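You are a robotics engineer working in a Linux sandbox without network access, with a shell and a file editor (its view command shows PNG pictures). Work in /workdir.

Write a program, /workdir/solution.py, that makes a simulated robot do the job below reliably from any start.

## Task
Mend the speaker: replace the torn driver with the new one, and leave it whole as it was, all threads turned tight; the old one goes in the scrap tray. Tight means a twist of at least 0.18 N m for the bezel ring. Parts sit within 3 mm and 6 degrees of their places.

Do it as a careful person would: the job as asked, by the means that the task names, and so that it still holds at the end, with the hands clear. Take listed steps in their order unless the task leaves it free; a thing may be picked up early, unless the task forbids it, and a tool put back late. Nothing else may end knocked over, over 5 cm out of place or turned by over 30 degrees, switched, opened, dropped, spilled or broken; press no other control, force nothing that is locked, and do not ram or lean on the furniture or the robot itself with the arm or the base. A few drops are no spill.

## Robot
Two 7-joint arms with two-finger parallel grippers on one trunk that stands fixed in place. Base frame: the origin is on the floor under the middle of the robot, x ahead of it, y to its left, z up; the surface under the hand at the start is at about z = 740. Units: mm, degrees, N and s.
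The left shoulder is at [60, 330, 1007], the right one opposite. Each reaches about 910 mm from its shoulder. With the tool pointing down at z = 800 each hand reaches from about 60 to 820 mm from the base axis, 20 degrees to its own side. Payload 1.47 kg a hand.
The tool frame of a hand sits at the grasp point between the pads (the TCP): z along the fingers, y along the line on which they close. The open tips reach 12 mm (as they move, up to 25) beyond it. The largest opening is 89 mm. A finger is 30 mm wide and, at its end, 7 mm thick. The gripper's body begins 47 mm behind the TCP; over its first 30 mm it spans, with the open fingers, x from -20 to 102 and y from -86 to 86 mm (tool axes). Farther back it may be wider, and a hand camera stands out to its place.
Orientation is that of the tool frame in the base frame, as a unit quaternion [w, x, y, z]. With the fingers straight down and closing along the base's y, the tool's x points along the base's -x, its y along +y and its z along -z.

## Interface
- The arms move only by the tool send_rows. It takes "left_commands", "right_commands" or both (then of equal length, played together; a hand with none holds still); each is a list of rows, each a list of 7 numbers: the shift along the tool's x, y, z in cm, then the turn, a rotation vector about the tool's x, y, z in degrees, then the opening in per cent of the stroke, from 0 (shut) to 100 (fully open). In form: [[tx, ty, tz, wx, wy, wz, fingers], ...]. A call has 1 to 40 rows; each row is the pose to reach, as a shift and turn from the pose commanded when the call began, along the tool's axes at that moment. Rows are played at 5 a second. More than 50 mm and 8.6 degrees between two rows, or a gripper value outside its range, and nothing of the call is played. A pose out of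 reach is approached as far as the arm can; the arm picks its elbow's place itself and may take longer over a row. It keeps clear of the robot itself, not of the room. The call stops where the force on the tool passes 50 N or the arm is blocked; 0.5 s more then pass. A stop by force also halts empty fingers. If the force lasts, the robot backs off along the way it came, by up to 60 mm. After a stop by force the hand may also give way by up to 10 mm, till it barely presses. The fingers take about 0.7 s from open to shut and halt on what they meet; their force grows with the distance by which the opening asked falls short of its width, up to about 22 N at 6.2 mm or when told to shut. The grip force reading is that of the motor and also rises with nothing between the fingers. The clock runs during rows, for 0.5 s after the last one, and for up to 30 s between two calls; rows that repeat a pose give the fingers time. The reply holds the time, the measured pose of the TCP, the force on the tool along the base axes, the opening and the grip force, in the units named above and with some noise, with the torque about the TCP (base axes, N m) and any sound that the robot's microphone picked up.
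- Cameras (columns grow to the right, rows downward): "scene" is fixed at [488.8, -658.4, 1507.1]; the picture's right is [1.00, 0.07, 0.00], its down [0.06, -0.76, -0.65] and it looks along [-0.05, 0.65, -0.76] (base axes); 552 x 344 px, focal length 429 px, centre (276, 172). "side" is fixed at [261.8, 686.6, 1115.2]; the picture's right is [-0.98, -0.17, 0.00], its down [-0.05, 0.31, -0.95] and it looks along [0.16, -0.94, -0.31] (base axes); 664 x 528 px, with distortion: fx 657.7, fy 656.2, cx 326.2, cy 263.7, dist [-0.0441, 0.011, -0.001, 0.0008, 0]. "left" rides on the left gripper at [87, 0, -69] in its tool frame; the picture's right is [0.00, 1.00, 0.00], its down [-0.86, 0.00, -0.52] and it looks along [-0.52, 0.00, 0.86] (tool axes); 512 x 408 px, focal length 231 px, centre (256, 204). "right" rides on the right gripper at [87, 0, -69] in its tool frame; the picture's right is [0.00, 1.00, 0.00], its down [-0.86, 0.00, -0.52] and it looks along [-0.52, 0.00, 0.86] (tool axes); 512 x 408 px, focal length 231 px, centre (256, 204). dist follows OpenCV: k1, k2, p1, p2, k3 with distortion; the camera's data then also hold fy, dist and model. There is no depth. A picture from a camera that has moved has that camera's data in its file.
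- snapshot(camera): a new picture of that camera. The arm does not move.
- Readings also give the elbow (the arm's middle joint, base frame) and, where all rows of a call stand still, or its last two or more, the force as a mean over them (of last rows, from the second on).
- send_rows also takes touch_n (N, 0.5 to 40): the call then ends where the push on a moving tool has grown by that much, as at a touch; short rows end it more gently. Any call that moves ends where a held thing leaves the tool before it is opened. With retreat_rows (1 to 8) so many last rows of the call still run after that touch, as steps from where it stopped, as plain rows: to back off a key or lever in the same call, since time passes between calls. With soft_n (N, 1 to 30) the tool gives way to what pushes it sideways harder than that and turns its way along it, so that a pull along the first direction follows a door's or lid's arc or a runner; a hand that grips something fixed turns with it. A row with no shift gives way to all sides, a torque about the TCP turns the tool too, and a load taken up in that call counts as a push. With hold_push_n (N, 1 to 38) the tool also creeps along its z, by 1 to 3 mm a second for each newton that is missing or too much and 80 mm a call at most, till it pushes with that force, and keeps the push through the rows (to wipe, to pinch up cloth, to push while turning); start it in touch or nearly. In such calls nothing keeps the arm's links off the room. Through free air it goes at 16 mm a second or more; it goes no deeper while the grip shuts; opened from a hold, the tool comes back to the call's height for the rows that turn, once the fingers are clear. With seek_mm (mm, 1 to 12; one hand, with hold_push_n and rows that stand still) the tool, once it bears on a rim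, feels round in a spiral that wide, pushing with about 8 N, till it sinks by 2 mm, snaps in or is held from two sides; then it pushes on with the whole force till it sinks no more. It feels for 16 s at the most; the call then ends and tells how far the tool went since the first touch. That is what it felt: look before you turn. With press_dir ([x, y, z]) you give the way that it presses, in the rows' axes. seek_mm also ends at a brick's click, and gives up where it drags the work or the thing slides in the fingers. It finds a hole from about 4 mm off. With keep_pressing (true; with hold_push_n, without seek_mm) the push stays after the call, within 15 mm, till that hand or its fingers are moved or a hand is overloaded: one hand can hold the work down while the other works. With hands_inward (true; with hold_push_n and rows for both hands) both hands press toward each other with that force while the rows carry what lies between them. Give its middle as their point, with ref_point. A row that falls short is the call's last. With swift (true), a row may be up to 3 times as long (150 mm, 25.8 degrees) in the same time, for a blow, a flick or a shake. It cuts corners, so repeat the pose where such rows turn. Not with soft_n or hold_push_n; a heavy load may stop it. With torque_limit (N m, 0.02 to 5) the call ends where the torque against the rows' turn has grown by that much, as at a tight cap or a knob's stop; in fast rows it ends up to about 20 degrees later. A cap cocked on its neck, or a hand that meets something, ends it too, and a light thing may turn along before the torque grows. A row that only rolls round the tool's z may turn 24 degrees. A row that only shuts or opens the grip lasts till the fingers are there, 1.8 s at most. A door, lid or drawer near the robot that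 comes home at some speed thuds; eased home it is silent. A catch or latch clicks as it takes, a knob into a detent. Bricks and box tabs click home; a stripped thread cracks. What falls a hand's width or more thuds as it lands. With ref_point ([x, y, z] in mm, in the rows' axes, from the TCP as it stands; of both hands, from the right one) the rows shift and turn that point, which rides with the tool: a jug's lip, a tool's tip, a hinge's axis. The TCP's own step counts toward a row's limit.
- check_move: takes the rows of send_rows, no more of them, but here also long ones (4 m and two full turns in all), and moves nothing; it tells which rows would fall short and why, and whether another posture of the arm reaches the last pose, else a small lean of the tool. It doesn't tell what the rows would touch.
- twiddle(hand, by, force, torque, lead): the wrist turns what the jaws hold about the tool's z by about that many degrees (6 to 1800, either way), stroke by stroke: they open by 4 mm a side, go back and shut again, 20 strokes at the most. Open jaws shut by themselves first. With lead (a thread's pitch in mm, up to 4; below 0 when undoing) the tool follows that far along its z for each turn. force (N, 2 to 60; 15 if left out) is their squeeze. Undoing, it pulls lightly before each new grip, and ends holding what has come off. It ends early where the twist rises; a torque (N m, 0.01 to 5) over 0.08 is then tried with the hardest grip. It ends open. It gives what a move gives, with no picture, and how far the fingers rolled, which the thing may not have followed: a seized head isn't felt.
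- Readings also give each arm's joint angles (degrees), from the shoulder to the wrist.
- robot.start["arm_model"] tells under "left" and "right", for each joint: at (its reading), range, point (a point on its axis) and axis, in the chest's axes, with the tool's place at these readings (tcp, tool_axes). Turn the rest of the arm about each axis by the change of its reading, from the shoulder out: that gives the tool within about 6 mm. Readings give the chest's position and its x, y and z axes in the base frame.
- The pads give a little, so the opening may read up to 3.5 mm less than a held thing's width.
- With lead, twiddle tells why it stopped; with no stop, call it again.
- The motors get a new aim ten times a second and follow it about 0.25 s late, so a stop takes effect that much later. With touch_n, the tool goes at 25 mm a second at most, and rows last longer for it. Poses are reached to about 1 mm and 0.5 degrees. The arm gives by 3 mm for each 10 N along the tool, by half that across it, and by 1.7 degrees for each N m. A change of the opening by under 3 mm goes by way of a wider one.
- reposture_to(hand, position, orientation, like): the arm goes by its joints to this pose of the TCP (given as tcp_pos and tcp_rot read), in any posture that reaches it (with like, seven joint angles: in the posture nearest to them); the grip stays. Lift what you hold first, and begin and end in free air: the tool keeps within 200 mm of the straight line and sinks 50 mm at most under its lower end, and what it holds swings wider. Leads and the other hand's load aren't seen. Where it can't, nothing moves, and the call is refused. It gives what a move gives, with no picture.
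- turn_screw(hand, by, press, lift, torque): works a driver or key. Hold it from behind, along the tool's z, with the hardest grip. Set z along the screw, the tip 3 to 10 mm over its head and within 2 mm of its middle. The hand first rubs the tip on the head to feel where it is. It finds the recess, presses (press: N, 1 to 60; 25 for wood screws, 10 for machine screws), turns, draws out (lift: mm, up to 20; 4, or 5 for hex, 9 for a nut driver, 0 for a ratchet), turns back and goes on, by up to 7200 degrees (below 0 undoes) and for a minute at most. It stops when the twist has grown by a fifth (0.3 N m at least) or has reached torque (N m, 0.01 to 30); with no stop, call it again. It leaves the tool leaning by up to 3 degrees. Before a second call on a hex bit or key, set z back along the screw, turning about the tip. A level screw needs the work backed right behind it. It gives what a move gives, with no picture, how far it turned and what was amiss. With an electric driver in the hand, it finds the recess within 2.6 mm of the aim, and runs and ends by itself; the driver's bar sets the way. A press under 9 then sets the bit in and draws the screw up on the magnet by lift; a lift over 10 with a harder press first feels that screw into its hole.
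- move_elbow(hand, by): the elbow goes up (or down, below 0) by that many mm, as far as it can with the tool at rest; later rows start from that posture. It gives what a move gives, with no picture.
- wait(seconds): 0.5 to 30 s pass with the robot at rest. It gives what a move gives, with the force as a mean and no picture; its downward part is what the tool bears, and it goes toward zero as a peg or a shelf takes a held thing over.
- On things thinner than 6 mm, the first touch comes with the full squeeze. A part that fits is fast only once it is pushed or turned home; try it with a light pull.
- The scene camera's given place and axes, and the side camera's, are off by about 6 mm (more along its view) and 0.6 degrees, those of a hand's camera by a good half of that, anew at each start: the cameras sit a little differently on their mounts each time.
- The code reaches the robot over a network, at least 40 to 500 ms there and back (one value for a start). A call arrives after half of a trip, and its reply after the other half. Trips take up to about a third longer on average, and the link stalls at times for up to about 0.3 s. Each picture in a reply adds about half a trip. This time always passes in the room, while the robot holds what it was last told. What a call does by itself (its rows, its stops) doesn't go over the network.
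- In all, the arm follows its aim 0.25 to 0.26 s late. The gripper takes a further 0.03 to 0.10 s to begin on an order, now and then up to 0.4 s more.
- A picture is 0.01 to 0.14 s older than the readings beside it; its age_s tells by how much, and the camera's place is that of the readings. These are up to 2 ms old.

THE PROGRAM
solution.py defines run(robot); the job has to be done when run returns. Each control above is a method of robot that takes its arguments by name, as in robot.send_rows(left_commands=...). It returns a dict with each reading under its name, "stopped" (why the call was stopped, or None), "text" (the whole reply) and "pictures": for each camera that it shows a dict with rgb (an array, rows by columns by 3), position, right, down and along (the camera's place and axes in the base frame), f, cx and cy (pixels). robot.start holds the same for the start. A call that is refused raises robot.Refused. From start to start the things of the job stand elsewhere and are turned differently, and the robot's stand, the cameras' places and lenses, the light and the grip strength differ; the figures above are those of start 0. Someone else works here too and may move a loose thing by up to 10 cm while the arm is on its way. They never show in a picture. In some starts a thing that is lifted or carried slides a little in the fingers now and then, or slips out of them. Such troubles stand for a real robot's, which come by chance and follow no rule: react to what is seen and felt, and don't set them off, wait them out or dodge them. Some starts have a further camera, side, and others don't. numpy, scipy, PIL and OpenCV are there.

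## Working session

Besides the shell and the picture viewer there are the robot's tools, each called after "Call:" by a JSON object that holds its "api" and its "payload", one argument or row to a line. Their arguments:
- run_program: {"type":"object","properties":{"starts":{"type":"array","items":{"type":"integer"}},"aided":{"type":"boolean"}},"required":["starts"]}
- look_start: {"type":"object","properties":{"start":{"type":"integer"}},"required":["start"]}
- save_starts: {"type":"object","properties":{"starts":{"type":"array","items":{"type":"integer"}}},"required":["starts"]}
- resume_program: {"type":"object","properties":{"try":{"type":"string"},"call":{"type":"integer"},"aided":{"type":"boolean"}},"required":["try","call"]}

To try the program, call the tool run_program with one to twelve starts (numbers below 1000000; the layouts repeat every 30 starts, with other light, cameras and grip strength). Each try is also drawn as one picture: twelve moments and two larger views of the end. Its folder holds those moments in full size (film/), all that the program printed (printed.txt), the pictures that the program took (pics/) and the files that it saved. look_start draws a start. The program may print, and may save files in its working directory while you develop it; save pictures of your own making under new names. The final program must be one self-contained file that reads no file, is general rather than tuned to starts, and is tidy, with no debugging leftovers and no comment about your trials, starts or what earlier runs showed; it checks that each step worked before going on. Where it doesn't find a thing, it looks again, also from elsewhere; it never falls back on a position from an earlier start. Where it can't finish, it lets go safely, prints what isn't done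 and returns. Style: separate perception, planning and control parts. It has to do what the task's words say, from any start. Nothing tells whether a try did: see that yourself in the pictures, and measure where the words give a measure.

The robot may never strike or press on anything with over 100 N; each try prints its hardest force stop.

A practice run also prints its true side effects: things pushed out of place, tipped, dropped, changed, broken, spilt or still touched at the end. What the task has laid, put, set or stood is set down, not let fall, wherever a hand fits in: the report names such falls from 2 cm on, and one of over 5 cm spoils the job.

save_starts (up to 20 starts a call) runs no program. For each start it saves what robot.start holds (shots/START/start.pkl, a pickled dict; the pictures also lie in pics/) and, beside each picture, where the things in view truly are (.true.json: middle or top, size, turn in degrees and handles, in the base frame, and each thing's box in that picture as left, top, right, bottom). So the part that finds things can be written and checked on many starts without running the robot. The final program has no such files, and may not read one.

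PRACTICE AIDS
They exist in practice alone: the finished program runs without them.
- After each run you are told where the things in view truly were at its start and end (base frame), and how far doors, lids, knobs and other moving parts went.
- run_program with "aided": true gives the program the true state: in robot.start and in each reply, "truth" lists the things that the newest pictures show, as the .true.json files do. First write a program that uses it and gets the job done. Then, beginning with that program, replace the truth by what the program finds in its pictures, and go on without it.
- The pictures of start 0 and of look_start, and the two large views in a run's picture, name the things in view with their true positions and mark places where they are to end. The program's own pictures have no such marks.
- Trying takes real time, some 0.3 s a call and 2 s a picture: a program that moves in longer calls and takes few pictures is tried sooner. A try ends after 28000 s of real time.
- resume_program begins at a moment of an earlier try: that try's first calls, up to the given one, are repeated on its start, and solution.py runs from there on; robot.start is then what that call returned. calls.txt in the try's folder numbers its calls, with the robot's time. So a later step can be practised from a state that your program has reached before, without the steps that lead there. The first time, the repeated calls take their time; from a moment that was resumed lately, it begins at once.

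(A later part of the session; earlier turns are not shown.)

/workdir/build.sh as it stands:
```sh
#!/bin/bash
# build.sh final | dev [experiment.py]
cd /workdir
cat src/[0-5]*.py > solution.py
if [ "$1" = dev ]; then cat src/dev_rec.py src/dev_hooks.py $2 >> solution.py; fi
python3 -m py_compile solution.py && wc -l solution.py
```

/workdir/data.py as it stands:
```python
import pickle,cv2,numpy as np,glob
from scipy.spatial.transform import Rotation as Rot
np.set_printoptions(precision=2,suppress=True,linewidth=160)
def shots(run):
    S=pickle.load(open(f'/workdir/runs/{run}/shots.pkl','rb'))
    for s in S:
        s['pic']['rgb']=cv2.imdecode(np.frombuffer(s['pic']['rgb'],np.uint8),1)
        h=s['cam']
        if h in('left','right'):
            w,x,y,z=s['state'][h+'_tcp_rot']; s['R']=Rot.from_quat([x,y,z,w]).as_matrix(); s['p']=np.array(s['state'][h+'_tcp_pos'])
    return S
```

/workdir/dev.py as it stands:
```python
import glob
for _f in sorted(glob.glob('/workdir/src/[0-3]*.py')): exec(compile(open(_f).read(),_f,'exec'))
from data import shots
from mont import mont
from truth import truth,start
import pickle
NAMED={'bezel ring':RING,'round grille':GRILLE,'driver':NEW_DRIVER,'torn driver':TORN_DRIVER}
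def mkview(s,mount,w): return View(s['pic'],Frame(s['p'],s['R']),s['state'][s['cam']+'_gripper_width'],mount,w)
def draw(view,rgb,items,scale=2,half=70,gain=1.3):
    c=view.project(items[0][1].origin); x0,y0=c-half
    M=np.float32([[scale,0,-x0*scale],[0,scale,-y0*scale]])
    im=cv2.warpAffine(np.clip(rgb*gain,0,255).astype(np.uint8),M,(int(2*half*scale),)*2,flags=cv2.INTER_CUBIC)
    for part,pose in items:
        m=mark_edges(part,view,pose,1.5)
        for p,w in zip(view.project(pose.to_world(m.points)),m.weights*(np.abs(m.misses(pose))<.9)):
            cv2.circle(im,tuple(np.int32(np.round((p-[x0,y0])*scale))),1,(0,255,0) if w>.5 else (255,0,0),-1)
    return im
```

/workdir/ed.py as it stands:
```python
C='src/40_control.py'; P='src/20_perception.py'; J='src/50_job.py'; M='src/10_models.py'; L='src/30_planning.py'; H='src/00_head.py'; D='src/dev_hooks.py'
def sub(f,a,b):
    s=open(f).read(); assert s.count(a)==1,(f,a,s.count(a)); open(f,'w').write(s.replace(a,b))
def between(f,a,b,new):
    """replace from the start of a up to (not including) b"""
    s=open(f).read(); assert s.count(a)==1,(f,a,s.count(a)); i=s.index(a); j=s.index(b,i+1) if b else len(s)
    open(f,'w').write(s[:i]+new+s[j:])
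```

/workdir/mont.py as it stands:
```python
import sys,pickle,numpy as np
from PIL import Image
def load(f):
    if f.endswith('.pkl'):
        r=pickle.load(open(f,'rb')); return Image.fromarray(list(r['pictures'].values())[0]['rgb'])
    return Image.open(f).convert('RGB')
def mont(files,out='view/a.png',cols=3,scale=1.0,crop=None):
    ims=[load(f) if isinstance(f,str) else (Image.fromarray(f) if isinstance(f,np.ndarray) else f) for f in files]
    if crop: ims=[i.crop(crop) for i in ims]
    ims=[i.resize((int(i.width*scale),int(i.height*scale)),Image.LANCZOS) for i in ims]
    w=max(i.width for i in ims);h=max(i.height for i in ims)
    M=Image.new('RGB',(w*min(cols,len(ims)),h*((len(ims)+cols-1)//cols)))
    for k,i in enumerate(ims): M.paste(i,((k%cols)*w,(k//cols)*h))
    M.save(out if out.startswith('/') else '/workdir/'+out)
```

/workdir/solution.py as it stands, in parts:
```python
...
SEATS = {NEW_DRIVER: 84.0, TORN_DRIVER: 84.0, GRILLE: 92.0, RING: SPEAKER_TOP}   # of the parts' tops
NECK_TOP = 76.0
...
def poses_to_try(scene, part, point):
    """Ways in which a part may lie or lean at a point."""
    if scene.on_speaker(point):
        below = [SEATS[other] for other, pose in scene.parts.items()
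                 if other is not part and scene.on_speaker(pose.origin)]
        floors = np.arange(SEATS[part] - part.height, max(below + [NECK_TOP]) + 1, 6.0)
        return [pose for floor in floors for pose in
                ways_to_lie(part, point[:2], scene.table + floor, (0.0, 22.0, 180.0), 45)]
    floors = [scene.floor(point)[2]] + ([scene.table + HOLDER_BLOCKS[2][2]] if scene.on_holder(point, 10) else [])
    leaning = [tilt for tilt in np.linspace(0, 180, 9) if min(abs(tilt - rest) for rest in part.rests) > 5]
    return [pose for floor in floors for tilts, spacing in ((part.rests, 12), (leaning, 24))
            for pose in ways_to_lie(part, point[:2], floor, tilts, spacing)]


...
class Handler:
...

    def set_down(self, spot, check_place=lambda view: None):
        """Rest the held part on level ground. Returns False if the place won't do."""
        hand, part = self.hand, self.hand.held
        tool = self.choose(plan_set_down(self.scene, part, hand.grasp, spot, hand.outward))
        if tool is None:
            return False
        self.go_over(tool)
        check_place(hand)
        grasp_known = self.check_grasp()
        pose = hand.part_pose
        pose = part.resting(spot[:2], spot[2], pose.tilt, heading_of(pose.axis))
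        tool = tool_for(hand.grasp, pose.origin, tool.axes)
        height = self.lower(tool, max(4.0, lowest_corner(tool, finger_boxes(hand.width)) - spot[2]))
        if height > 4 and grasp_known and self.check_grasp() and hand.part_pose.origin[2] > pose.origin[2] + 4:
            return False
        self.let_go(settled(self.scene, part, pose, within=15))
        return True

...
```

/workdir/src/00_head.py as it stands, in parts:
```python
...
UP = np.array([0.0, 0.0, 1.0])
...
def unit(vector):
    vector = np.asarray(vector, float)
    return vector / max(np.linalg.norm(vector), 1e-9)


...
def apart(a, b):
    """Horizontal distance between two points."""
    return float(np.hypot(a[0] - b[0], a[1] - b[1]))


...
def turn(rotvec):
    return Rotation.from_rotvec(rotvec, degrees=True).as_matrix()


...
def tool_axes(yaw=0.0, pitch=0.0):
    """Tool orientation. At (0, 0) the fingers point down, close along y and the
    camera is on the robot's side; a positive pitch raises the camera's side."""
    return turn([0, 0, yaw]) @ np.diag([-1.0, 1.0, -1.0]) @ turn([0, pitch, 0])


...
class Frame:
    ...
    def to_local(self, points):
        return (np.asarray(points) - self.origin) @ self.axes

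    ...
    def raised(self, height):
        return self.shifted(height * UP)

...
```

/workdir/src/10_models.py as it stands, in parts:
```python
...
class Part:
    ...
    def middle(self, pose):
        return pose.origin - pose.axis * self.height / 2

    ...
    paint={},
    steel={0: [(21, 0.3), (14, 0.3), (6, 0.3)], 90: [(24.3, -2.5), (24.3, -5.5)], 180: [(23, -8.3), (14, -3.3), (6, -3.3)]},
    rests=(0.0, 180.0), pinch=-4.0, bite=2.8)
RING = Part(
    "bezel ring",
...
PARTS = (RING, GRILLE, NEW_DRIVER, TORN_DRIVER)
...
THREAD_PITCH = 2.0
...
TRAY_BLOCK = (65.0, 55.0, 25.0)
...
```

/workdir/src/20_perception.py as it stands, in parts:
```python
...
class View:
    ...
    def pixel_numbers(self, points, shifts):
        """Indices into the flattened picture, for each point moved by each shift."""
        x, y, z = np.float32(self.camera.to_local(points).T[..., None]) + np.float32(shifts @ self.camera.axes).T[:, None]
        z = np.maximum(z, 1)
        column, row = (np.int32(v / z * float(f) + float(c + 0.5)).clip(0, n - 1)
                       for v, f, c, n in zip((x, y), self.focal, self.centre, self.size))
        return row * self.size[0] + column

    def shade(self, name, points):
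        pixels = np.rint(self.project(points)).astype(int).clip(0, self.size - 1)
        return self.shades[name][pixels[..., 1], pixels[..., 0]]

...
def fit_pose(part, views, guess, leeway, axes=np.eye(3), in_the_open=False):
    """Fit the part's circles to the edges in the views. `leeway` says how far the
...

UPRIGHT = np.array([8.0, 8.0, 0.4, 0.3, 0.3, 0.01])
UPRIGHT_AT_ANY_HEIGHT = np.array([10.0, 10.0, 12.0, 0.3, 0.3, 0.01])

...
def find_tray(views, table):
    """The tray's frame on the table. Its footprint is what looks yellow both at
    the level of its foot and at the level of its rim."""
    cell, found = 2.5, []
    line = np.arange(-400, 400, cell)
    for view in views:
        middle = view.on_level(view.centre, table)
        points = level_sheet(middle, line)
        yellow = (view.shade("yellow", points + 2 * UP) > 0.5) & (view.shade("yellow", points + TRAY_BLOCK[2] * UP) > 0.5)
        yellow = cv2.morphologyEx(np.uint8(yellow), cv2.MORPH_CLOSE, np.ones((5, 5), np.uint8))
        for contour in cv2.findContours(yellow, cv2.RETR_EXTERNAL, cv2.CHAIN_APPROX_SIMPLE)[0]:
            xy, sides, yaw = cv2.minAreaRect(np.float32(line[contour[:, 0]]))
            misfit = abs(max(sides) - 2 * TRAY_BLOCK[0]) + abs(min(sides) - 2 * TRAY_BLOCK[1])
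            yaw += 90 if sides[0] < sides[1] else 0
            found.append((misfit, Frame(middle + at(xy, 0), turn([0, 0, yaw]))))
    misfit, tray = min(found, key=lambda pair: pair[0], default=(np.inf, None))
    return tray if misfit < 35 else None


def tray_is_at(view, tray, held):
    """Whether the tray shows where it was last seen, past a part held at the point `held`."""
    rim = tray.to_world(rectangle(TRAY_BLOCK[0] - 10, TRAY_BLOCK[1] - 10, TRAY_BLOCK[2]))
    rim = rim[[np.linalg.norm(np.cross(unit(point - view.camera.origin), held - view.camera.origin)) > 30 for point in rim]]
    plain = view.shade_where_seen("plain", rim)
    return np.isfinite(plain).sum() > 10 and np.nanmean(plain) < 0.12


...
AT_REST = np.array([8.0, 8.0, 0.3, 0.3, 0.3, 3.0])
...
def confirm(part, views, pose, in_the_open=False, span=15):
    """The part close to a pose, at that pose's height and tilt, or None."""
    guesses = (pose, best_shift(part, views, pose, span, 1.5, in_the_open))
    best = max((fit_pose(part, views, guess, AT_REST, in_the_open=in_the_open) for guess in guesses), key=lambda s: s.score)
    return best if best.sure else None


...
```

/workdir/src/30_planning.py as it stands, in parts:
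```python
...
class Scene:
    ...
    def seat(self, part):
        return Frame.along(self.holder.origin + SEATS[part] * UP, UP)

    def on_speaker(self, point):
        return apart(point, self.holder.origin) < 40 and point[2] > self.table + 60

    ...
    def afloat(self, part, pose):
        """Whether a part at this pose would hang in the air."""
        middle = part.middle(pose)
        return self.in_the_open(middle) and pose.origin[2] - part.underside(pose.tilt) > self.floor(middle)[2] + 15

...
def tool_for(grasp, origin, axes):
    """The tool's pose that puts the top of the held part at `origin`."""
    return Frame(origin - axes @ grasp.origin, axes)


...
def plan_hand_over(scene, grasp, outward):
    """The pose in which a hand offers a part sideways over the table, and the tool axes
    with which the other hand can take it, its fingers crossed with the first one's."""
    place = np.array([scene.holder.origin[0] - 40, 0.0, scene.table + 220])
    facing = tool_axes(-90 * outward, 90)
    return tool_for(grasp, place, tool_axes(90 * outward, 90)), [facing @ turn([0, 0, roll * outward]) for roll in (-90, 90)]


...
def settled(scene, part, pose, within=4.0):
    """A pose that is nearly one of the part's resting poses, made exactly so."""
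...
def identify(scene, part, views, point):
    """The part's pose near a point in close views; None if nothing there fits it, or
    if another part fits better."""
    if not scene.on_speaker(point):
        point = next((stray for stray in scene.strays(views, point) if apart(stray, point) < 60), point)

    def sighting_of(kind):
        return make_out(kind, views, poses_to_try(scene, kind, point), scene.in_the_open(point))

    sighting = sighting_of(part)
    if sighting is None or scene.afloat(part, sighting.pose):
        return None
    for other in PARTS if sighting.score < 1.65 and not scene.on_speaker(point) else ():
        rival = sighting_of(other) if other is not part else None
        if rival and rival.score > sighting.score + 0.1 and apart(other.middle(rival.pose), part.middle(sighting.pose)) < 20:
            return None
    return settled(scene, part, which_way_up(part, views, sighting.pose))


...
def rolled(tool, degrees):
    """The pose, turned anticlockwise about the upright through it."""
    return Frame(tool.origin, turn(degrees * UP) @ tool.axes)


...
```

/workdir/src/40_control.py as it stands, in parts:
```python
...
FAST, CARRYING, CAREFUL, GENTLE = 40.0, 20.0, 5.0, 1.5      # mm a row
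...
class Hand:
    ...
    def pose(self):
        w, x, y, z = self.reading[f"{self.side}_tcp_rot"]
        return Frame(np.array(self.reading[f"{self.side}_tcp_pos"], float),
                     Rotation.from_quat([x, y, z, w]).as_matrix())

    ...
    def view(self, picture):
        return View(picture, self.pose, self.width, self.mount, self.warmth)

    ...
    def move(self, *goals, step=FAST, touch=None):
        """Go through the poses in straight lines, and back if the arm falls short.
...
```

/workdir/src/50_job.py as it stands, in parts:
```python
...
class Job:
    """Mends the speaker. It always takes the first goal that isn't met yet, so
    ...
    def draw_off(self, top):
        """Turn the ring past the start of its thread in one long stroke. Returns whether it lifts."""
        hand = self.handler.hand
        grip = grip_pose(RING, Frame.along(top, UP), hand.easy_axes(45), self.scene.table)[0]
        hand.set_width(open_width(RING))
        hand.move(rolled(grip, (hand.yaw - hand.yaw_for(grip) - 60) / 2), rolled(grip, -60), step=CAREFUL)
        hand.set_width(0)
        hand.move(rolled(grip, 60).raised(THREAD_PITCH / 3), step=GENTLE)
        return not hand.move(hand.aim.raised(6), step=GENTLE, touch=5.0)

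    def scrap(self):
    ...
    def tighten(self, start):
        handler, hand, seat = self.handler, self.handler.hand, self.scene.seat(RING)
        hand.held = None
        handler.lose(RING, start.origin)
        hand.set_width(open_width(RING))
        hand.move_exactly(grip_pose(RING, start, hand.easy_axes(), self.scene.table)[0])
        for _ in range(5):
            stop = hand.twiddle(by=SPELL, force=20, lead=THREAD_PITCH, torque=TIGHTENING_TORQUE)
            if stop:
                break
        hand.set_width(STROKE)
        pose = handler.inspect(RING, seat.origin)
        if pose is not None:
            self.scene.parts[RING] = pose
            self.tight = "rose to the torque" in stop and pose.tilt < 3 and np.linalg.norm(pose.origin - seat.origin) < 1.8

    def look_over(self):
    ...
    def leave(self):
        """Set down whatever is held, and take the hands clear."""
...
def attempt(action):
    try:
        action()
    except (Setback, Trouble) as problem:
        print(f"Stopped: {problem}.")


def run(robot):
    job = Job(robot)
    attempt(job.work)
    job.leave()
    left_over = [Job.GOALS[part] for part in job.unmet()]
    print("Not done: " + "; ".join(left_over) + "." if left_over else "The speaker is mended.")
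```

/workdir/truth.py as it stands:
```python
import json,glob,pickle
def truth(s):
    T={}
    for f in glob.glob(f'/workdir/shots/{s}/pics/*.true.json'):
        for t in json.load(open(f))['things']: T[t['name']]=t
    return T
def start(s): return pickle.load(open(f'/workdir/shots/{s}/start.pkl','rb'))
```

Call:
{"api": "run_program", "payload": {
  "starts": [25,3,2,4,5,6],
  "aided": true
}}

```text
start 25: the program ran to its end; ended at 772 s after 358 calls; force stops 0; side effects: none; picture: runs/022_start25/film.png
truly, at the start (base frame, mm): driver middle [506.0, -248.0, 754.0], turned 119.0 degrees; round grille middle [560.0, -110.0, 828.0], turned -90.0 degrees; bezel ring middle [560.0, -110.0, 820.0], turned -90.0 degrees; torn driver middle [560.0, -110.0, 810.0], turned -90.0 degrees; can scrap top [493.0, 86.0, 744.0], turned -106.0 degrees; scrap tray middle [493.0, 86.0, 752.0], turned -106.0 degrees; leaflet middle [844.0, -45.0, 873.0], turned -76.0 degrees
truly, at the end (base frame, mm): driver middle [560.0, -110.0, 810.0], turned 165.0 degrees; round grille middle [559.0, -109.0, 828.0], turned -100.0 degrees; bezel ring middle [560.0, -110.0, 820.0], turned 57.0 degrees; torn driver middle [493.0, 88.0, 758.0], turned -90.0 degrees; can scrap top [493.0, 86.0, 744.0], turned -106.0 degrees; spider ring middle [470.0, -650.0, 746.0], turned -90.0 degrees
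Setback: the bezel ring slipped out of the fingers.
Setback: the grille slipped out of the fingers.
Setback: the new driver slipped out of the fingers.
The speaker is mended.

start 3: the program ran to its end; ended at 742 s after 345 calls; force stops 0; side effects: none; picture: runs/022_start3/film.png
truly, at the start (base frame, mm): driver middle [324.0, -27.0, 754.0], turned 122.0 degrees; round grille middle [410.0, 90.0, 828.0], turned -90.0 degrees; bezel ring middle [410.0, 90.0, 820.0], turned -90.0 degrees; torn driver middle [410.0, 90.0, 810.0], turned -90.0 degrees; can scrap top [306.0, 324.0, 744.0], turned -86.0 degrees; leaflet middle [675.0, 178.0, 873.0], turned -84.0 degrees; scrap tray middle [306.0, 324.0, 752.0], turned -86.0 degrees
truly, at the end (base frame, mm): driver middle [410.0, 90.0, 810.0], turned 122.0 degrees; round grille middle [410.0, 90.0, 828.0], turned -80.0 degrees; bezel ring middle [410.0, 90.0, 820.0], turned 5.0 degrees; torn driver middle [308.0, 325.0, 758.0], turned -87.0 degrees; can scrap top [306.0, 324.0, 744.0], turned -86.0 degrees; woofer cone middle [480.0, -500.0, 755.0], turned -90.0 degrees; spider ring middle [320.0, -450.0, 746.0], turned -90.0 degrees; voice coil middle [310.0, -570.0, 769.0], turned -90.0 degrees; scrap tray middle [306.0, 324.0, 752.0], turned -86.0 degrees; woofer frame middle [417.0, -740.0, 782.0], turned -90.0 degrees
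Setback: the bezel ring slipped out of the fingers.
Setback: the grille slipped out of the fingers.
Setback: the torn driver slipped out of the fingers.
The speaker is mended.

start 2: the program ran to its end; ended at 631 s after 289 calls; force stops 0; side effects: none; picture: runs/022_start2/film.png
truly, at the start (base frame, mm): driver middle [410.0, -220.0, 754.0], turned -54.0 degrees; round grille middle [460.0, -10.0, 828.0], turned -90.0 degrees; bezel ring middle [460.0, -10.0, 820.0], turned -90.0 degrees; torn driver middle [460.0, -10.0, 810.0], turned -90.0 degrees; can scrap top [486.0, 171.0, 744.0], turned -88.0 degrees; scrap tray middle [486.0, 171.0, 752.0], turned -88.0 degrees; leaflet middle [703.0, -134.0, 873.0], turned -98.0 degrees
truly, at the end (base frame, mm): driver middle [460.0, -10.0, 810.0], turned -54.0 degrees; round grille middle [460.0, -11.0, 828.0], turned -90.0 degrees; bezel ring middle [460.0, -10.0, 820.0], turned 62.0 degrees; torn driver middle [487.0, 170.0, 758.0], turned -90.0 degrees; can scrap top [486.0, 170.0, 744.0], turned -88.0 degrees; spider ring middle [370.0, -550.0, 746.0], turned -90.0 degrees; woofer cone middle [530.0, -600.0, 755.0], turned -90.0 degrees; voice coil middle [360.0, -670.0, 769.0], turned -90.0 degrees; scrap tray middle [486.0, 170.0, 752.0], turned -88.0 degrees
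Setback: the bezel ring slipped out of the fingers.
Setback: the grille slipped out of the fingers.
The speaker is mended.

start 4: the program ran to its end; ended at 510 s after 298 calls; force stops 0; side effects: none; picture: runs/022_start4/film.png
truly, at the start (base frame, mm): driver middle [514.0, -113.0, 754.0], turned 143.0 degrees; round grille middle [460.0, 40.0, 828.0], turned -90.0 degrees; bezel ring middle [460.0, 40.0, 820.0], turned -90.0 degrees; torn driver middle [460.0, 40.0, 810.0], turned -90.0 degrees; can scrap top [466.0, 280.0, 744.0], turned -86.0 degrees; scrap tray middle [466.0, 280.0, 752.0], turned -86.0 degrees; leaflet middle [736.0, -25.0, 873.0], turned -84.0 degrees; spider ring middle [370.0, -500.0, 746.0], turned -90.0 degrees
truly, at the end (base frame, mm): driver middle [514.0, -113.0, 754.0], turned 143.0 degrees; round grille middle [396.0, -46.0, 747.0], turned 22.0 degrees; bezel ring middle [395.0, -46.0, 755.0], turned -46.0 degrees; torn driver middle [458.0, 40.0, 810.0], turned -111.0 degrees; can scrap top [466.0, 280.0, 744.0], turned -86.0 degrees; spider ring middle [370.0, -500.0, 746.0], turned -90.0 degrees; voice coil middle [360.0, -620.0, 769.0], turned -90.0 degrees; woofer cone middle [530.0, -550.0, 755.0], turned -90.0 degrees; scrap tray middle [466.0, 280.0, 752.0], turned -86.0 degrees
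Setback: the bezel ring slipped out of the fingers.
Stopped: the grille is nowhere to be seen.
Not done: put the torn driver in the scrap tray; fit the new driver; put the grille back; screw the bezel ring on tight.

start 5: the program ran to its end; ended at 724 s after 299 calls; force stops 0; side effects: none; picture: runs/022_start5/film.png
truly, at the start (base frame, mm): driver middle [423.0, -263.0, 754.0], turned -140.0 degrees; round grille middle [410.0, 40.0, 828.0], turned -90.0 degrees; bezel ring middle [410.0, 40.0, 820.0], turned -90.0 degrees; torn driver middle [410.0, 40.0, 810.0], turned -90.0 degrees; can scrap top [349.0, 270.0, 744.0], turned -99.0 degrees; scrap tray middle [349.0, 270.0, 752.0], turned -99.0 degrees; leaflet middle [711.0, -25.0, 873.0], turned -102.0 degrees
truly, at the end (base frame, mm): driver middle [410.0, 40.0, 810.0], turned -140.0 degrees; round grille middle [410.0, 40.0, 828.0], turned -98.0 degrees; bezel ring middle [410.0, 40.0, 820.0], turned 63.0 degrees; torn driver middle [351.0, 271.0, 758.0], turned -91.0 degrees; can scrap top [349.0, 270.0, 744.0], turned -99.0 degrees; spider ring middle [320.0, -500.0, 746.0], turned -90.0 degrees; woofer cone middle [480.0, -550.0, 755.0], turned -90.0 degrees; scrap tray middle [349.0, 270.0, 752.0], turned -99.0 degrees; voice coil middle [310.0, -620.0, 769.0], turned -90.0 degrees
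Setback: the bezel ring slipped out of the fingers.
Setback: the torn driver slipped out of the fingers.
The speaker is mended.

start 6: the program ran to its end; ended at 857 s after 420 calls; force stops 0; side effects: none; picture: runs/022_start6/film.png
truly, at the start (base frame, mm): driver middle [467.0, -173.0, 754.0], turned -88.0 degrees; round grille middle [410.0, -60.0, 828.0], turned -90.0 degrees; bezel ring middle [410.0, -60.0, 820.0], turned -90.0 degrees; torn driver middle [410.0, -60.0, 810.0], turned -90.0 degrees; can scrap top [439.0, 151.0, 744.0], turned -51.0 degrees; leaflet middle [691.0, -97.0, 873.0], turned -94.0 degrees; scrap tray middle [439.0, 151.0, 752.0], turned -51.0 degrees
truly, at the end (base frame, mm): driver middle [410.0, -60.0, 810.0], turned -88.0 degrees; round grille middle [410.0, -60.0, 828.0], turned -87.0 degrees; bezel ring middle [410.0, -60.0, 820.0], turned -168.0 degrees; torn driver middle [438.0, 151.0, 758.0], turned -90.0 degrees; can scrap top [439.0, 151.0, 744.0], turned -51.0 degrees; spider ring middle [320.0, -600.0, 746.0], turned -90.0 degrees; woofer cone middle [480.0, -650.0, 755.0], turned -90.0 degrees; voice coil middle [310.0, -720.0, 769.0], turned -90.0 degrees; scrap tray middle [439.0, 151.0, 752.0], turned -51.0 degrees
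Setback: the bezel ring slipped out of the fingers.
Setback: the bezel ring did not come off.
Setback: the grille slipped out of the fingers.
Setback: the grille is not where it was.
Setback: the bezel ring slipped out of the fingers.
The speaker is mended.
```

```bash
cd /workdir; grep -v CHECK runs/022_start4/log.txt | cut -c1-200 | sed -n '/\] unscrew/,$p' | grep -v find_strays | head -34; echo; grep -v CHECK runs/022_start6/log.txt | cut -c1-200 | sed -n '/\] unscrew/,$p' | grep -v find_strays | head -60
```

```text
[65 100s] unscrew
[66 134s]     twiddle ->  tcp [460.   40.5 835.5] rolled -405.0 elbow 150 j2 57
[68 180s]     twiddle ->  tcp [461.   41.4 837.9] rolled -405.0 elbow 228 j2 33
[70 203s]    STOP twiddle it has come off its thread and is still held [460.2, 41.2, 845.3]
[70 203s]     twiddle -> it has come off its thread and is still held tcp [460.2  41.2 845.3] rolled -350.0 elbow 124 j2 64
[70 203s] take bezel ring
[72 204s]     find_in_hand S(F([460.7  41.5 846.5] t0.7 h93) e0.88 s0.81) bezel ring mid [460.7  41.3 831.5] TRUE [460.0, 41.0, 831.0] t2 0.8s
[72 204s]     confirm S(F([459.8  40.4 847.7] t0.8 h94) e0.69 s0.80) bezel ring mid [459.8  40.2 832.7] TRUE [460.0, 41.0, 831.0] t2 0.1s
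[72 204s] set_down [379.9 -99.8 740.8]
[75 209s]   !! set_down Setback('the bezel ring slipped out of the fingers')
[75 209s] recover
[78 216s] search bezel ring [460.   41.3 877.4]
[78 216s] inspect bezel ring [459.9  40.2 835.8]
[88 226s]     make_out None bezel ring TRUE [395.0, -46.0, 755.0] t180 4.4s
[88 226s]     identify None bezel ring TRUE [395.0, -46.0, 755.0] t180 4.4s
[92 236s] inspect bezel ring [399.8 -56.2 748.8]
[107 252s]     make_out S(F([396.  -47.1 741.6] t179.2 h-55) e0.83 s0.89) bezel ring mid [395.8 -46.9 756.6] TRUE [395.0, -46.0, 755.0] t180 4.7s
[107 252s]     identify F([395.8 -46.9 740.8] t180.0 h-55) bezel ring TRUE [395.0, -46.0, 755.0] t180 5.2s
[107 252s] search grille [459.9  40.2 740.8]
[107 252s] inspect grille [459.9  40.2 832.8]
[117 268s]     make_out None grille TRUE [396.0, -46.0, 747.0] t180 2.2s
[117 268s]     identify None grille TRUE [396.0, -46.0, 747.0] t180 2.2s
[138 292s] inspect grille [540.2 427.7 748.8]
[153 309s]     make_out None grille TRUE [396.0, -46.0, 747.0] t180 4.5s
[153 309s]     identify None grille TRUE [396.0, -46.0, 747.0] t180 4.9s
[165 329s] inspect grille [432.  428.8 748.8]
[179 345s]     make_out None grille TRUE [396.0, -46.0, 747.0] t180 4.3s
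[179 345s]     identify None grille TRUE [396.0, -46.0, 747.0] t180 4.7s
[190 366s] inspect grille [637.9 426.2 748.8]
[204 382s]     make_out None grille TRUE [396.0, -46.0, 747.0] t180 4.4s
[204 382s]     identify None grille TRUE [396.0, -46.0, 747.0] t180 4.8s
[216 398s] inspect grille [401.4 488.6 748.8]
[230 413s]     make_out None grille TRUE [396.0, -46.0, 747.0] t180 4.5s
[230 413s]     identify None grille TRUE [396.0, -46.0, 747.0] t180 4.9s

[64 106s] unscrew
[66 140s]     twiddle ->  tcp [410.4 -59.5 834.9] rolled -416.0 elbow 154 j2 59
[68 187s]     twiddle ->  tcp [409.7 -60.  837.5] rolled -416.0 elbow 250 j2 29
[70 210s]    STOP twiddle it has come off its thread and is still held [410.2, -59.6, 844.7]
[70 210s]     twiddle -> it has come off its thread and is still held tcp [410.2 -59.6 844.7] rolled -330.0 elbow 115 j2 68
[70 210s] take bezel ring
[72 211s]     find_in_hand S(F([410.6 -59.3 846.4] t0.7 h-135) e0.90 s0.81) bezel ring mid [410.8 -59.1 831.4] TRUE [410.0, -60.0, 832.0] t1 0.7s
[72 211s]     confirm S(F([410.6 -59.5 846.6] t0.8 h-112) e0.90 s0.79) bezel ring mid [410.7 -59.3 831.6] TRUE [410.0, -60.0, 832.0] t1 0.1s
[72 211s] set_down [ 349.8 -219.7  740.5]
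[75 217s]   !! set_down Setback('the bezel ring slipped out of the fingers')
[75 217s] recover
[78 223s] search bezel ring [410.1 -59.9 876.4]
[78 223s] inspect bezel ring [409.8 -59.7 835.5]
[88 235s]     make_out S(F([410.1 -59.5 841.8] t0.4 h130) e0.95 s1.00) bezel ring mid [410.1 -59.6 826.8] TRUE [410.0, -60.0, 826.0] t0 4.4s
[88 235s]     identify F([410.1 -59.5 841.8] t0.4 h130) bezel ring TRUE [410.0, -60.0, 826.0] t0 4.4s
[88 235s] search bezel ring [409.8 -59.7 740.5]
[88 235s] inspect bezel ring [409.8 -59.7 835.5]
[98 251s]     make_out S(F([410.1 -59.5 841.9] t0.5 h86) e0.95 s1.00) bezel ring mid [410.1 -59.6 826.9] TRUE [410.0, -60.0, 826.0] t0 4.3s
[98 251s]     identify F([410.1 -59.5 841.9] t0.5 h86) bezel ring TRUE [410.0, -60.0, 826.0] t0 4.3s
[98 251s] reach_for bezel ring
[102 260s]     confirm S(F([410.3 -59.8 841.9] t0.2 h8) e0.97 s0.83) bezel ring mid [410.3 -59.8 826.9] TRUE [410.0, -60.0, 826.0] t0 0.1s
[104 264s] unscrew
[104 264s] draw_off [410.3 -59.8 841.9]
[109 276s] draw_off [410.3 -59.8 841.9]
[114 289s] draw_off [410.3 -59.8 841.9]
[119 301s]   !! unscrew Setback('the bezel ring did not come off')
[119 301s] recover
[122 307s] search bezel ring [410.3 -59.8 841.9]
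[122 307s] inspect bezel ring [409.8 -59.7 835.5]
[132 317s]     make_out S(F([410.5 -59.6 841.9] t0.5 h111) e0.93 s1.00) bezel ring mid [410.5 -59.7 826.9] TRUE [410.0, -60.0, 826.0] t0 4.2s
[132 317s]     identify F([410.5 -59.6 841.9] t0.5 h111) bezel ring TRUE [410.0, -60.0, 826.0] t0 4.2s
[132 317s] reach_for bezel ring
[136 327s]     confirm S(F([410.6 -59.7 841.6] t0.5 h92) e0.95 s0.83) bezel ring mid [410.6 -59.8 826.6] TRUE [410.0, -60.0, 826.0] t0 0.1s
[138 331s] unscrew
[138 331s] draw_off [410.6 -59.7 841.6]
[143 343s] take bezel ring
[145 344s]     find_in_hand S(F([412.2 -60.8 848.1] t0.1 h-82) e0.92 s0.83) bezel ring mid [412.2 -60.7 833.1] TRUE [411.0, -61.0, 833.0] t0 0.8s
[145 344s]     confirm S(F([411.5 -60.7 848.7] t0.4 h-85) e0.95 s0.83) bezel ring mid [411.5 -60.6 833.7] TRUE [411.0, -61.0, 833.0] t0 0.1s
[145 344s] set_down [ 349.8 -219.7  740.5]
[149 351s]     find_in_hand S(F([ 348.9 -218.6  808.5] t0.2 h-169) e0.87 s0.83) bezel ring mid [ 348.9 -218.6  793.5] TRUE [348.0, -218.0, 793.0] t1 0.7s
[149 351s]     check_grasp -> True grasp [-1.4  0.1 -1.6] sw 0.0 w 57.7
[151 357s]     lower F([ 348.5 -219.3  769. ] t179.9 h-20) 6.92 -> -0.41 tcp [ 349.  -219.3  768.6] F [-0.9, 0.5, -0.1]
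[151 357s] let_go F([ 349.8 -219.7  770.5] t0.0 h0)
[154 360s]     confirm S(F([ 349.8 -219.2  770.3] t0.2 h-136) e0.89 s1.00) bezel ring mid [ 349.9 -219.1  755.3] TRUE [350.0, -219.0, 755.0] t0 0.1s
[154 360s] reach_for grille
[158 364s]     confirm S(F([410.5 -59.9 832.7] t0.0 h53) e0.85 s0.83) grille mid [410.5 -59.9 828.7] TRUE [410.0, -60.0, 828.0] t0 0.1s
[160 369s] take grille
[162 371s]     find_in_hand S(F([410.9 -59.5 832.7] t0.4 h-139) e0.92 s0.77) grille mid [410.9 -59.5 828.7] TRUE [410.0, -59.0, 828.0] t0 0.6s
[162 371s]     confirm S(F([410.8 -59.4 832.7] t0.2 h-139) e0.93 s0.78) grille mid [410.8 -59.4 828.7] TRUE [410.0, -59.0, 828.0] t0 0.1s
[162 371s] set_down [ 289.8 -119.7  740.5]
[165 376s]   !! set_down Setback('the grille slipped out of the fingers')
[165 376s] recover
[168 382s] search grille [412.2 -59.6 865.5]
[168 382s] inspect grille [409.8 -59.7 832.5]
[177 390s]     make_out S(F([410.6 -63.6 833.5] t0.1 h151) e0.96 s0.98) grille mid [410.6 -63.6 829.5] TRUE [411.0, -64.0, 828.0] t0 2.0s
[177 390s]     identify F([410.6 -63.6 832.5] t0.0 h0) grille TRUE [411.0, -64.0, 828.0] t0 2.0s
[177 390s] search grille [409.8 -59.7 740.5]
[177 390s] inspect grille [409.8 -59.7 832.5]
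[186 403s]     make_out S(F([410.8 -63.6 833.2] t0.1 h-21) e0.89 s0.99) grille mid [410.8 -63.6 829.2] TRUE [411.0, -64.0, 828.0] t0 1.9s
[186 403s]     identify F([410.8 -63.6 832.5] t0.0 h0) grille TRUE [411.0, -64.0, 828.0] t0 1.9s
```

```bash
cd /workdir; cat > p1.py <<'EOF'
from ed import *
sub(J,'''        hand.move(rolled(grip, 60).raised(THREAD_PITCH / 3), step=GENTLE)
        return not hand.move(hand.aim.raised(6), step=GENTLE, touch=5.0)
''','''        hand.move(rolled(grip, -45).raised(1.5), rolled(grip, 60).raised(2.5), step=GENTLE)
        return not hand.move(hand.aim.raised(5), step=GENTLE, touch=7.0)
''')
sub(J,'"""Turn the ring past the start of its thread in one long stroke. Returns whether it lifts."""','''"""Turn the ring past the start of its thread in one long stroke, pulling lightly.
        Returns whether it can then be lifted."""''')
EOF
python3 p1.py; python3 - <<'EOF'
from dev import *
S=shots('022_start5')
a=[s for s in S if s['tag'].startswith('calibrate')]
b=[s for s in S if s['tag'].startswith('reach_for new')][0]
big=lambda im,x0,y0,x1,y1,k: cv2.resize(im[y0:y1,x0:x1],None,fx=k,fy=k,interpolation=cv2.INTER_CUBIC)
im=cv2.imread('runs/022_start5/film/00_0s.png')
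print(im.shape)
import glob
print(glob.glob('start0/pics/*'))
x=cv2.imread('start0/pics/000_scene.png'); print(x.shape)
cv2.imwrite('view/a.png',np.hstack([cv2.resize(x,None,fx=2,fy=2,interpolation=cv2.INTER_CUBIC)[:688,300:1104], cv2.resize(b['pic']['rgb'][...,::-1][100:330,140:370],(688,688),interpolation=cv2.INTER_CUBIC)]))
EOF
```

```text
(400, 640, 3)
['start0/pics/000_scene.png', 'start0/pics/000_left.json', 'start0/pics/000_left.png', 'start0/pics/000_scene.json', 'start0/pics/000_right.png', 'start0/pics/000_side.json', 'start0/pics/000_right.json', 'start0/pics/000_side.png']
(344, 552, 3)
```

View /workdir/view/a.png

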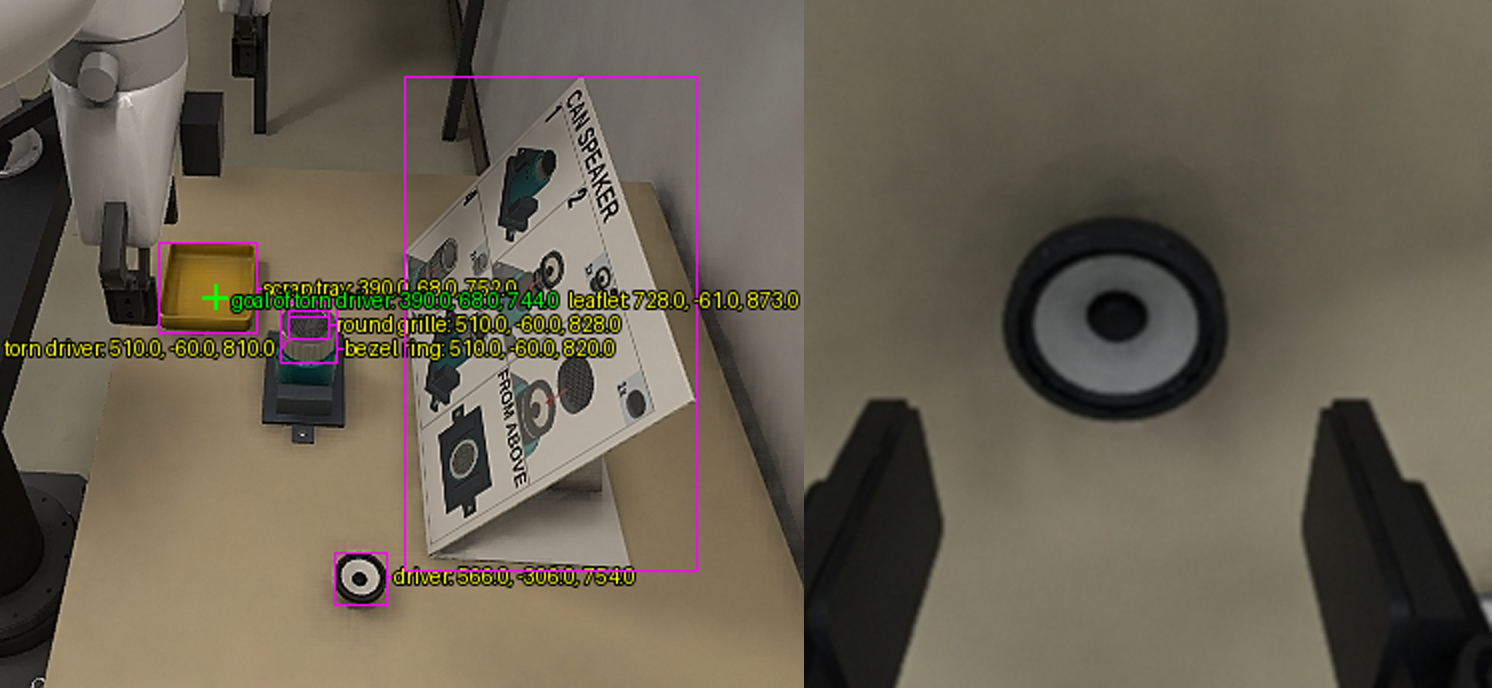

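```bash
cd /workdir; cat > p1.py <<'EOF'
from ed import *
sub(L,'''        floors = np.arange(SEATS[part] - part.height, max(below + [NECK_TOP]) + 1, 6.0)
''','''        lowest = SEATS[part] - part.height
        floors = np.arange(lowest, max(below + [NECK_TOP, lowest]) + 1, 6.0)
''')
sub(C,'check_place=lambda view: None','check_place=lambda hand: None')
EOF
python3 p1.py; ./build.sh final; awk 'length>120{print FILENAME":"FNR": "length}' src/[0-5]*.py; python3 - <<'EOF'
import ast,re
s=open('/workdir/solution.py').read(); t=ast.parse(s)
names=set()
for n in ast.walk(t):
    if isinstance(n,(ast.FunctionDef,ast.ClassDef)): names.add(n.name)
    if isinstance(n,ast.Name) and isinstance(n.ctx,ast.Store): names.add(n.id)
    if isinstance(n,ast.Attribute) and isinstance(n.ctx,ast.Store): names.add(n.attr)
    if isinstance(n,ast.arg): names.add(n.arg)
    if isinstance(n,ast.alias): names.add(n.asname or n.name)
print([n for n in names if len(re.findall(r'\b'+re.escape(n)+r'\b',s))<2])
for k in ('teal','yellow','black','grey','pale','dull','plain','ground'): print(k,s.count('"%s"'%k),end='; ')
EOF
```

```text
1856 solution.py
src/10_models.py:104: 124
src/20_perception.py:95: 122
src/20_perception.py:321: 122
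src/20_perception.py:335: 124
src/20_perception.py:373: 124
src/30_planning.py:216: 125
src/30_planning.py:266: 125
src/50_job.py:290: 123
['__post_init__', 'UPRIGHT', '__matmul__']
teal 3; yellow 3; black 2; grey 2; pale 3; dull 2; plain 5; ground 5; 
```

```bash
cd /workdir; cat > p1.py <<'EOF'
from ed import *
sub(M,'''    steel={0: [(21, 0.3), (14, 0.3), (6, 0.3)], 90: [(24.3, -2.5), (24.3, -5.5)], 180: [(23, -8.3), (14, -3.3), (6, -3.3)]},
''','''    steel={0: [(21, 0.3), (14, 0.3), (6, 0.3)], 90: [(24.3, -2.5), (24.3, -5.5)],
           180: [(23, -8.3), (14, -3.3), (6, -3.3)]},
''')
sub(P,'''        x, y, z = np.float32(self.camera.to_local(points).T[..., None]) + np.float32(shifts @ self.camera.axes).T[:, None]
''','''        local, moves = np.float32(self.camera.to_local(points)), np.float32(shifts @ self.camera.axes)
        x, y, z = local.T[..., None] + moves.T[:, None]
''')
sub(P,'''        yellow = (view.shade("yellow", points + 2 * UP) > 0.5) & (view.shade("yellow", points + TRAY_BLOCK[2] * UP) > 0.5)
        yellow = cv2.morphologyEx(np.uint8(yellow), cv2.MORPH_CLOSE, np.ones((5, 5), np.uint8))
''','''        at_foot, at_rim = (view.shade("yellow", points + height * UP) > 0.5 for height in (2, TRAY_BLOCK[2]))
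        yellow = cv2.morphologyEx(np.uint8(at_foot & at_rim), cv2.MORPH_CLOSE, np.ones((5, 5), np.uint8))
''')
sub(P,'''    rim = rim[[np.linalg.norm(np.cross(unit(point - view.camera.origin), held - view.camera.origin)) > 30 for point in rim]]
''','''    eye = view.camera.origin
    rim = rim[[np.linalg.norm(np.cross(unit(point - eye), held - eye)) > 30 for point in rim]]
''')
sub(P,'''    best = max((fit_pose(part, views, guess, AT_REST, in_the_open=in_the_open) for guess in guesses), key=lambda s: s.score)
''','''    best = max((fit_pose(part, views, guess, AT_REST, in_the_open=in_the_open) for guess in guesses),
               key=lambda sighting: sighting.score)
''')
sub(P,'UPRIGHT = np.array([8.0, 8.0, 0.4, 0.3, 0.3, 0.01])\n','')
sub(L,'''    return tool_for(grasp, place, tool_axes(90 * outward, 90)), [facing @ turn([0, 0, roll * outward]) for roll in (-90, 90)]
''','''    offer = tool_for(grasp, place, tool_axes(90 * outward, 90))
    return offer, [facing @ turn([0, 0, roll * outward]) for roll in (-90, 90)]
''')
between(L,'''    sighting = sighting_of(part)
''','''    return settled(scene, part, which_way_up''','''    def fits_better(other):
        rival = sighting_of(other)
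        return (rival is not None and rival.score > sighting.score + 0.1
                and apart(other.middle(rival.pose), part.middle(sighting.pose)) < 20)

    sighting = sighting_of(part)
    if sighting is None or scene.afloat(part, sighting.pose):
        return None
    doubtful = sighting.score < 1.65 and not scene.on_speaker(point)
    if doubtful and any(fits_better(other) for other in PARTS if other is not part):
        return None
''')
sub(J,'''            self.tight = "rose to the torque" in stop and pose.tilt < 3 and np.linalg.norm(pose.origin - seat.origin) < 1.8
''','''            is_home = pose.tilt < 3 and np.linalg.norm(pose.origin - seat.origin) < 1.8
            self.tight = is_home and "rose to the torque" in stop
''')
sub(J,'''def run(robot):
    job = Job(robot)
    attempt(job.work)
    job.leave()
''','''def run(robot):
    job = Job(robot)
    try:
        attempt(job.work)
    finally:
        job.leave()
''')
EOF
python3 p1.py; awk 'length>120{print FILENAME":"FNR": "length}' src/[0-5]*.py; grep -n "UPRIGHT\b" src/*.py dev.py; ./build.sh dev
```

```text
1962 solution.py
```

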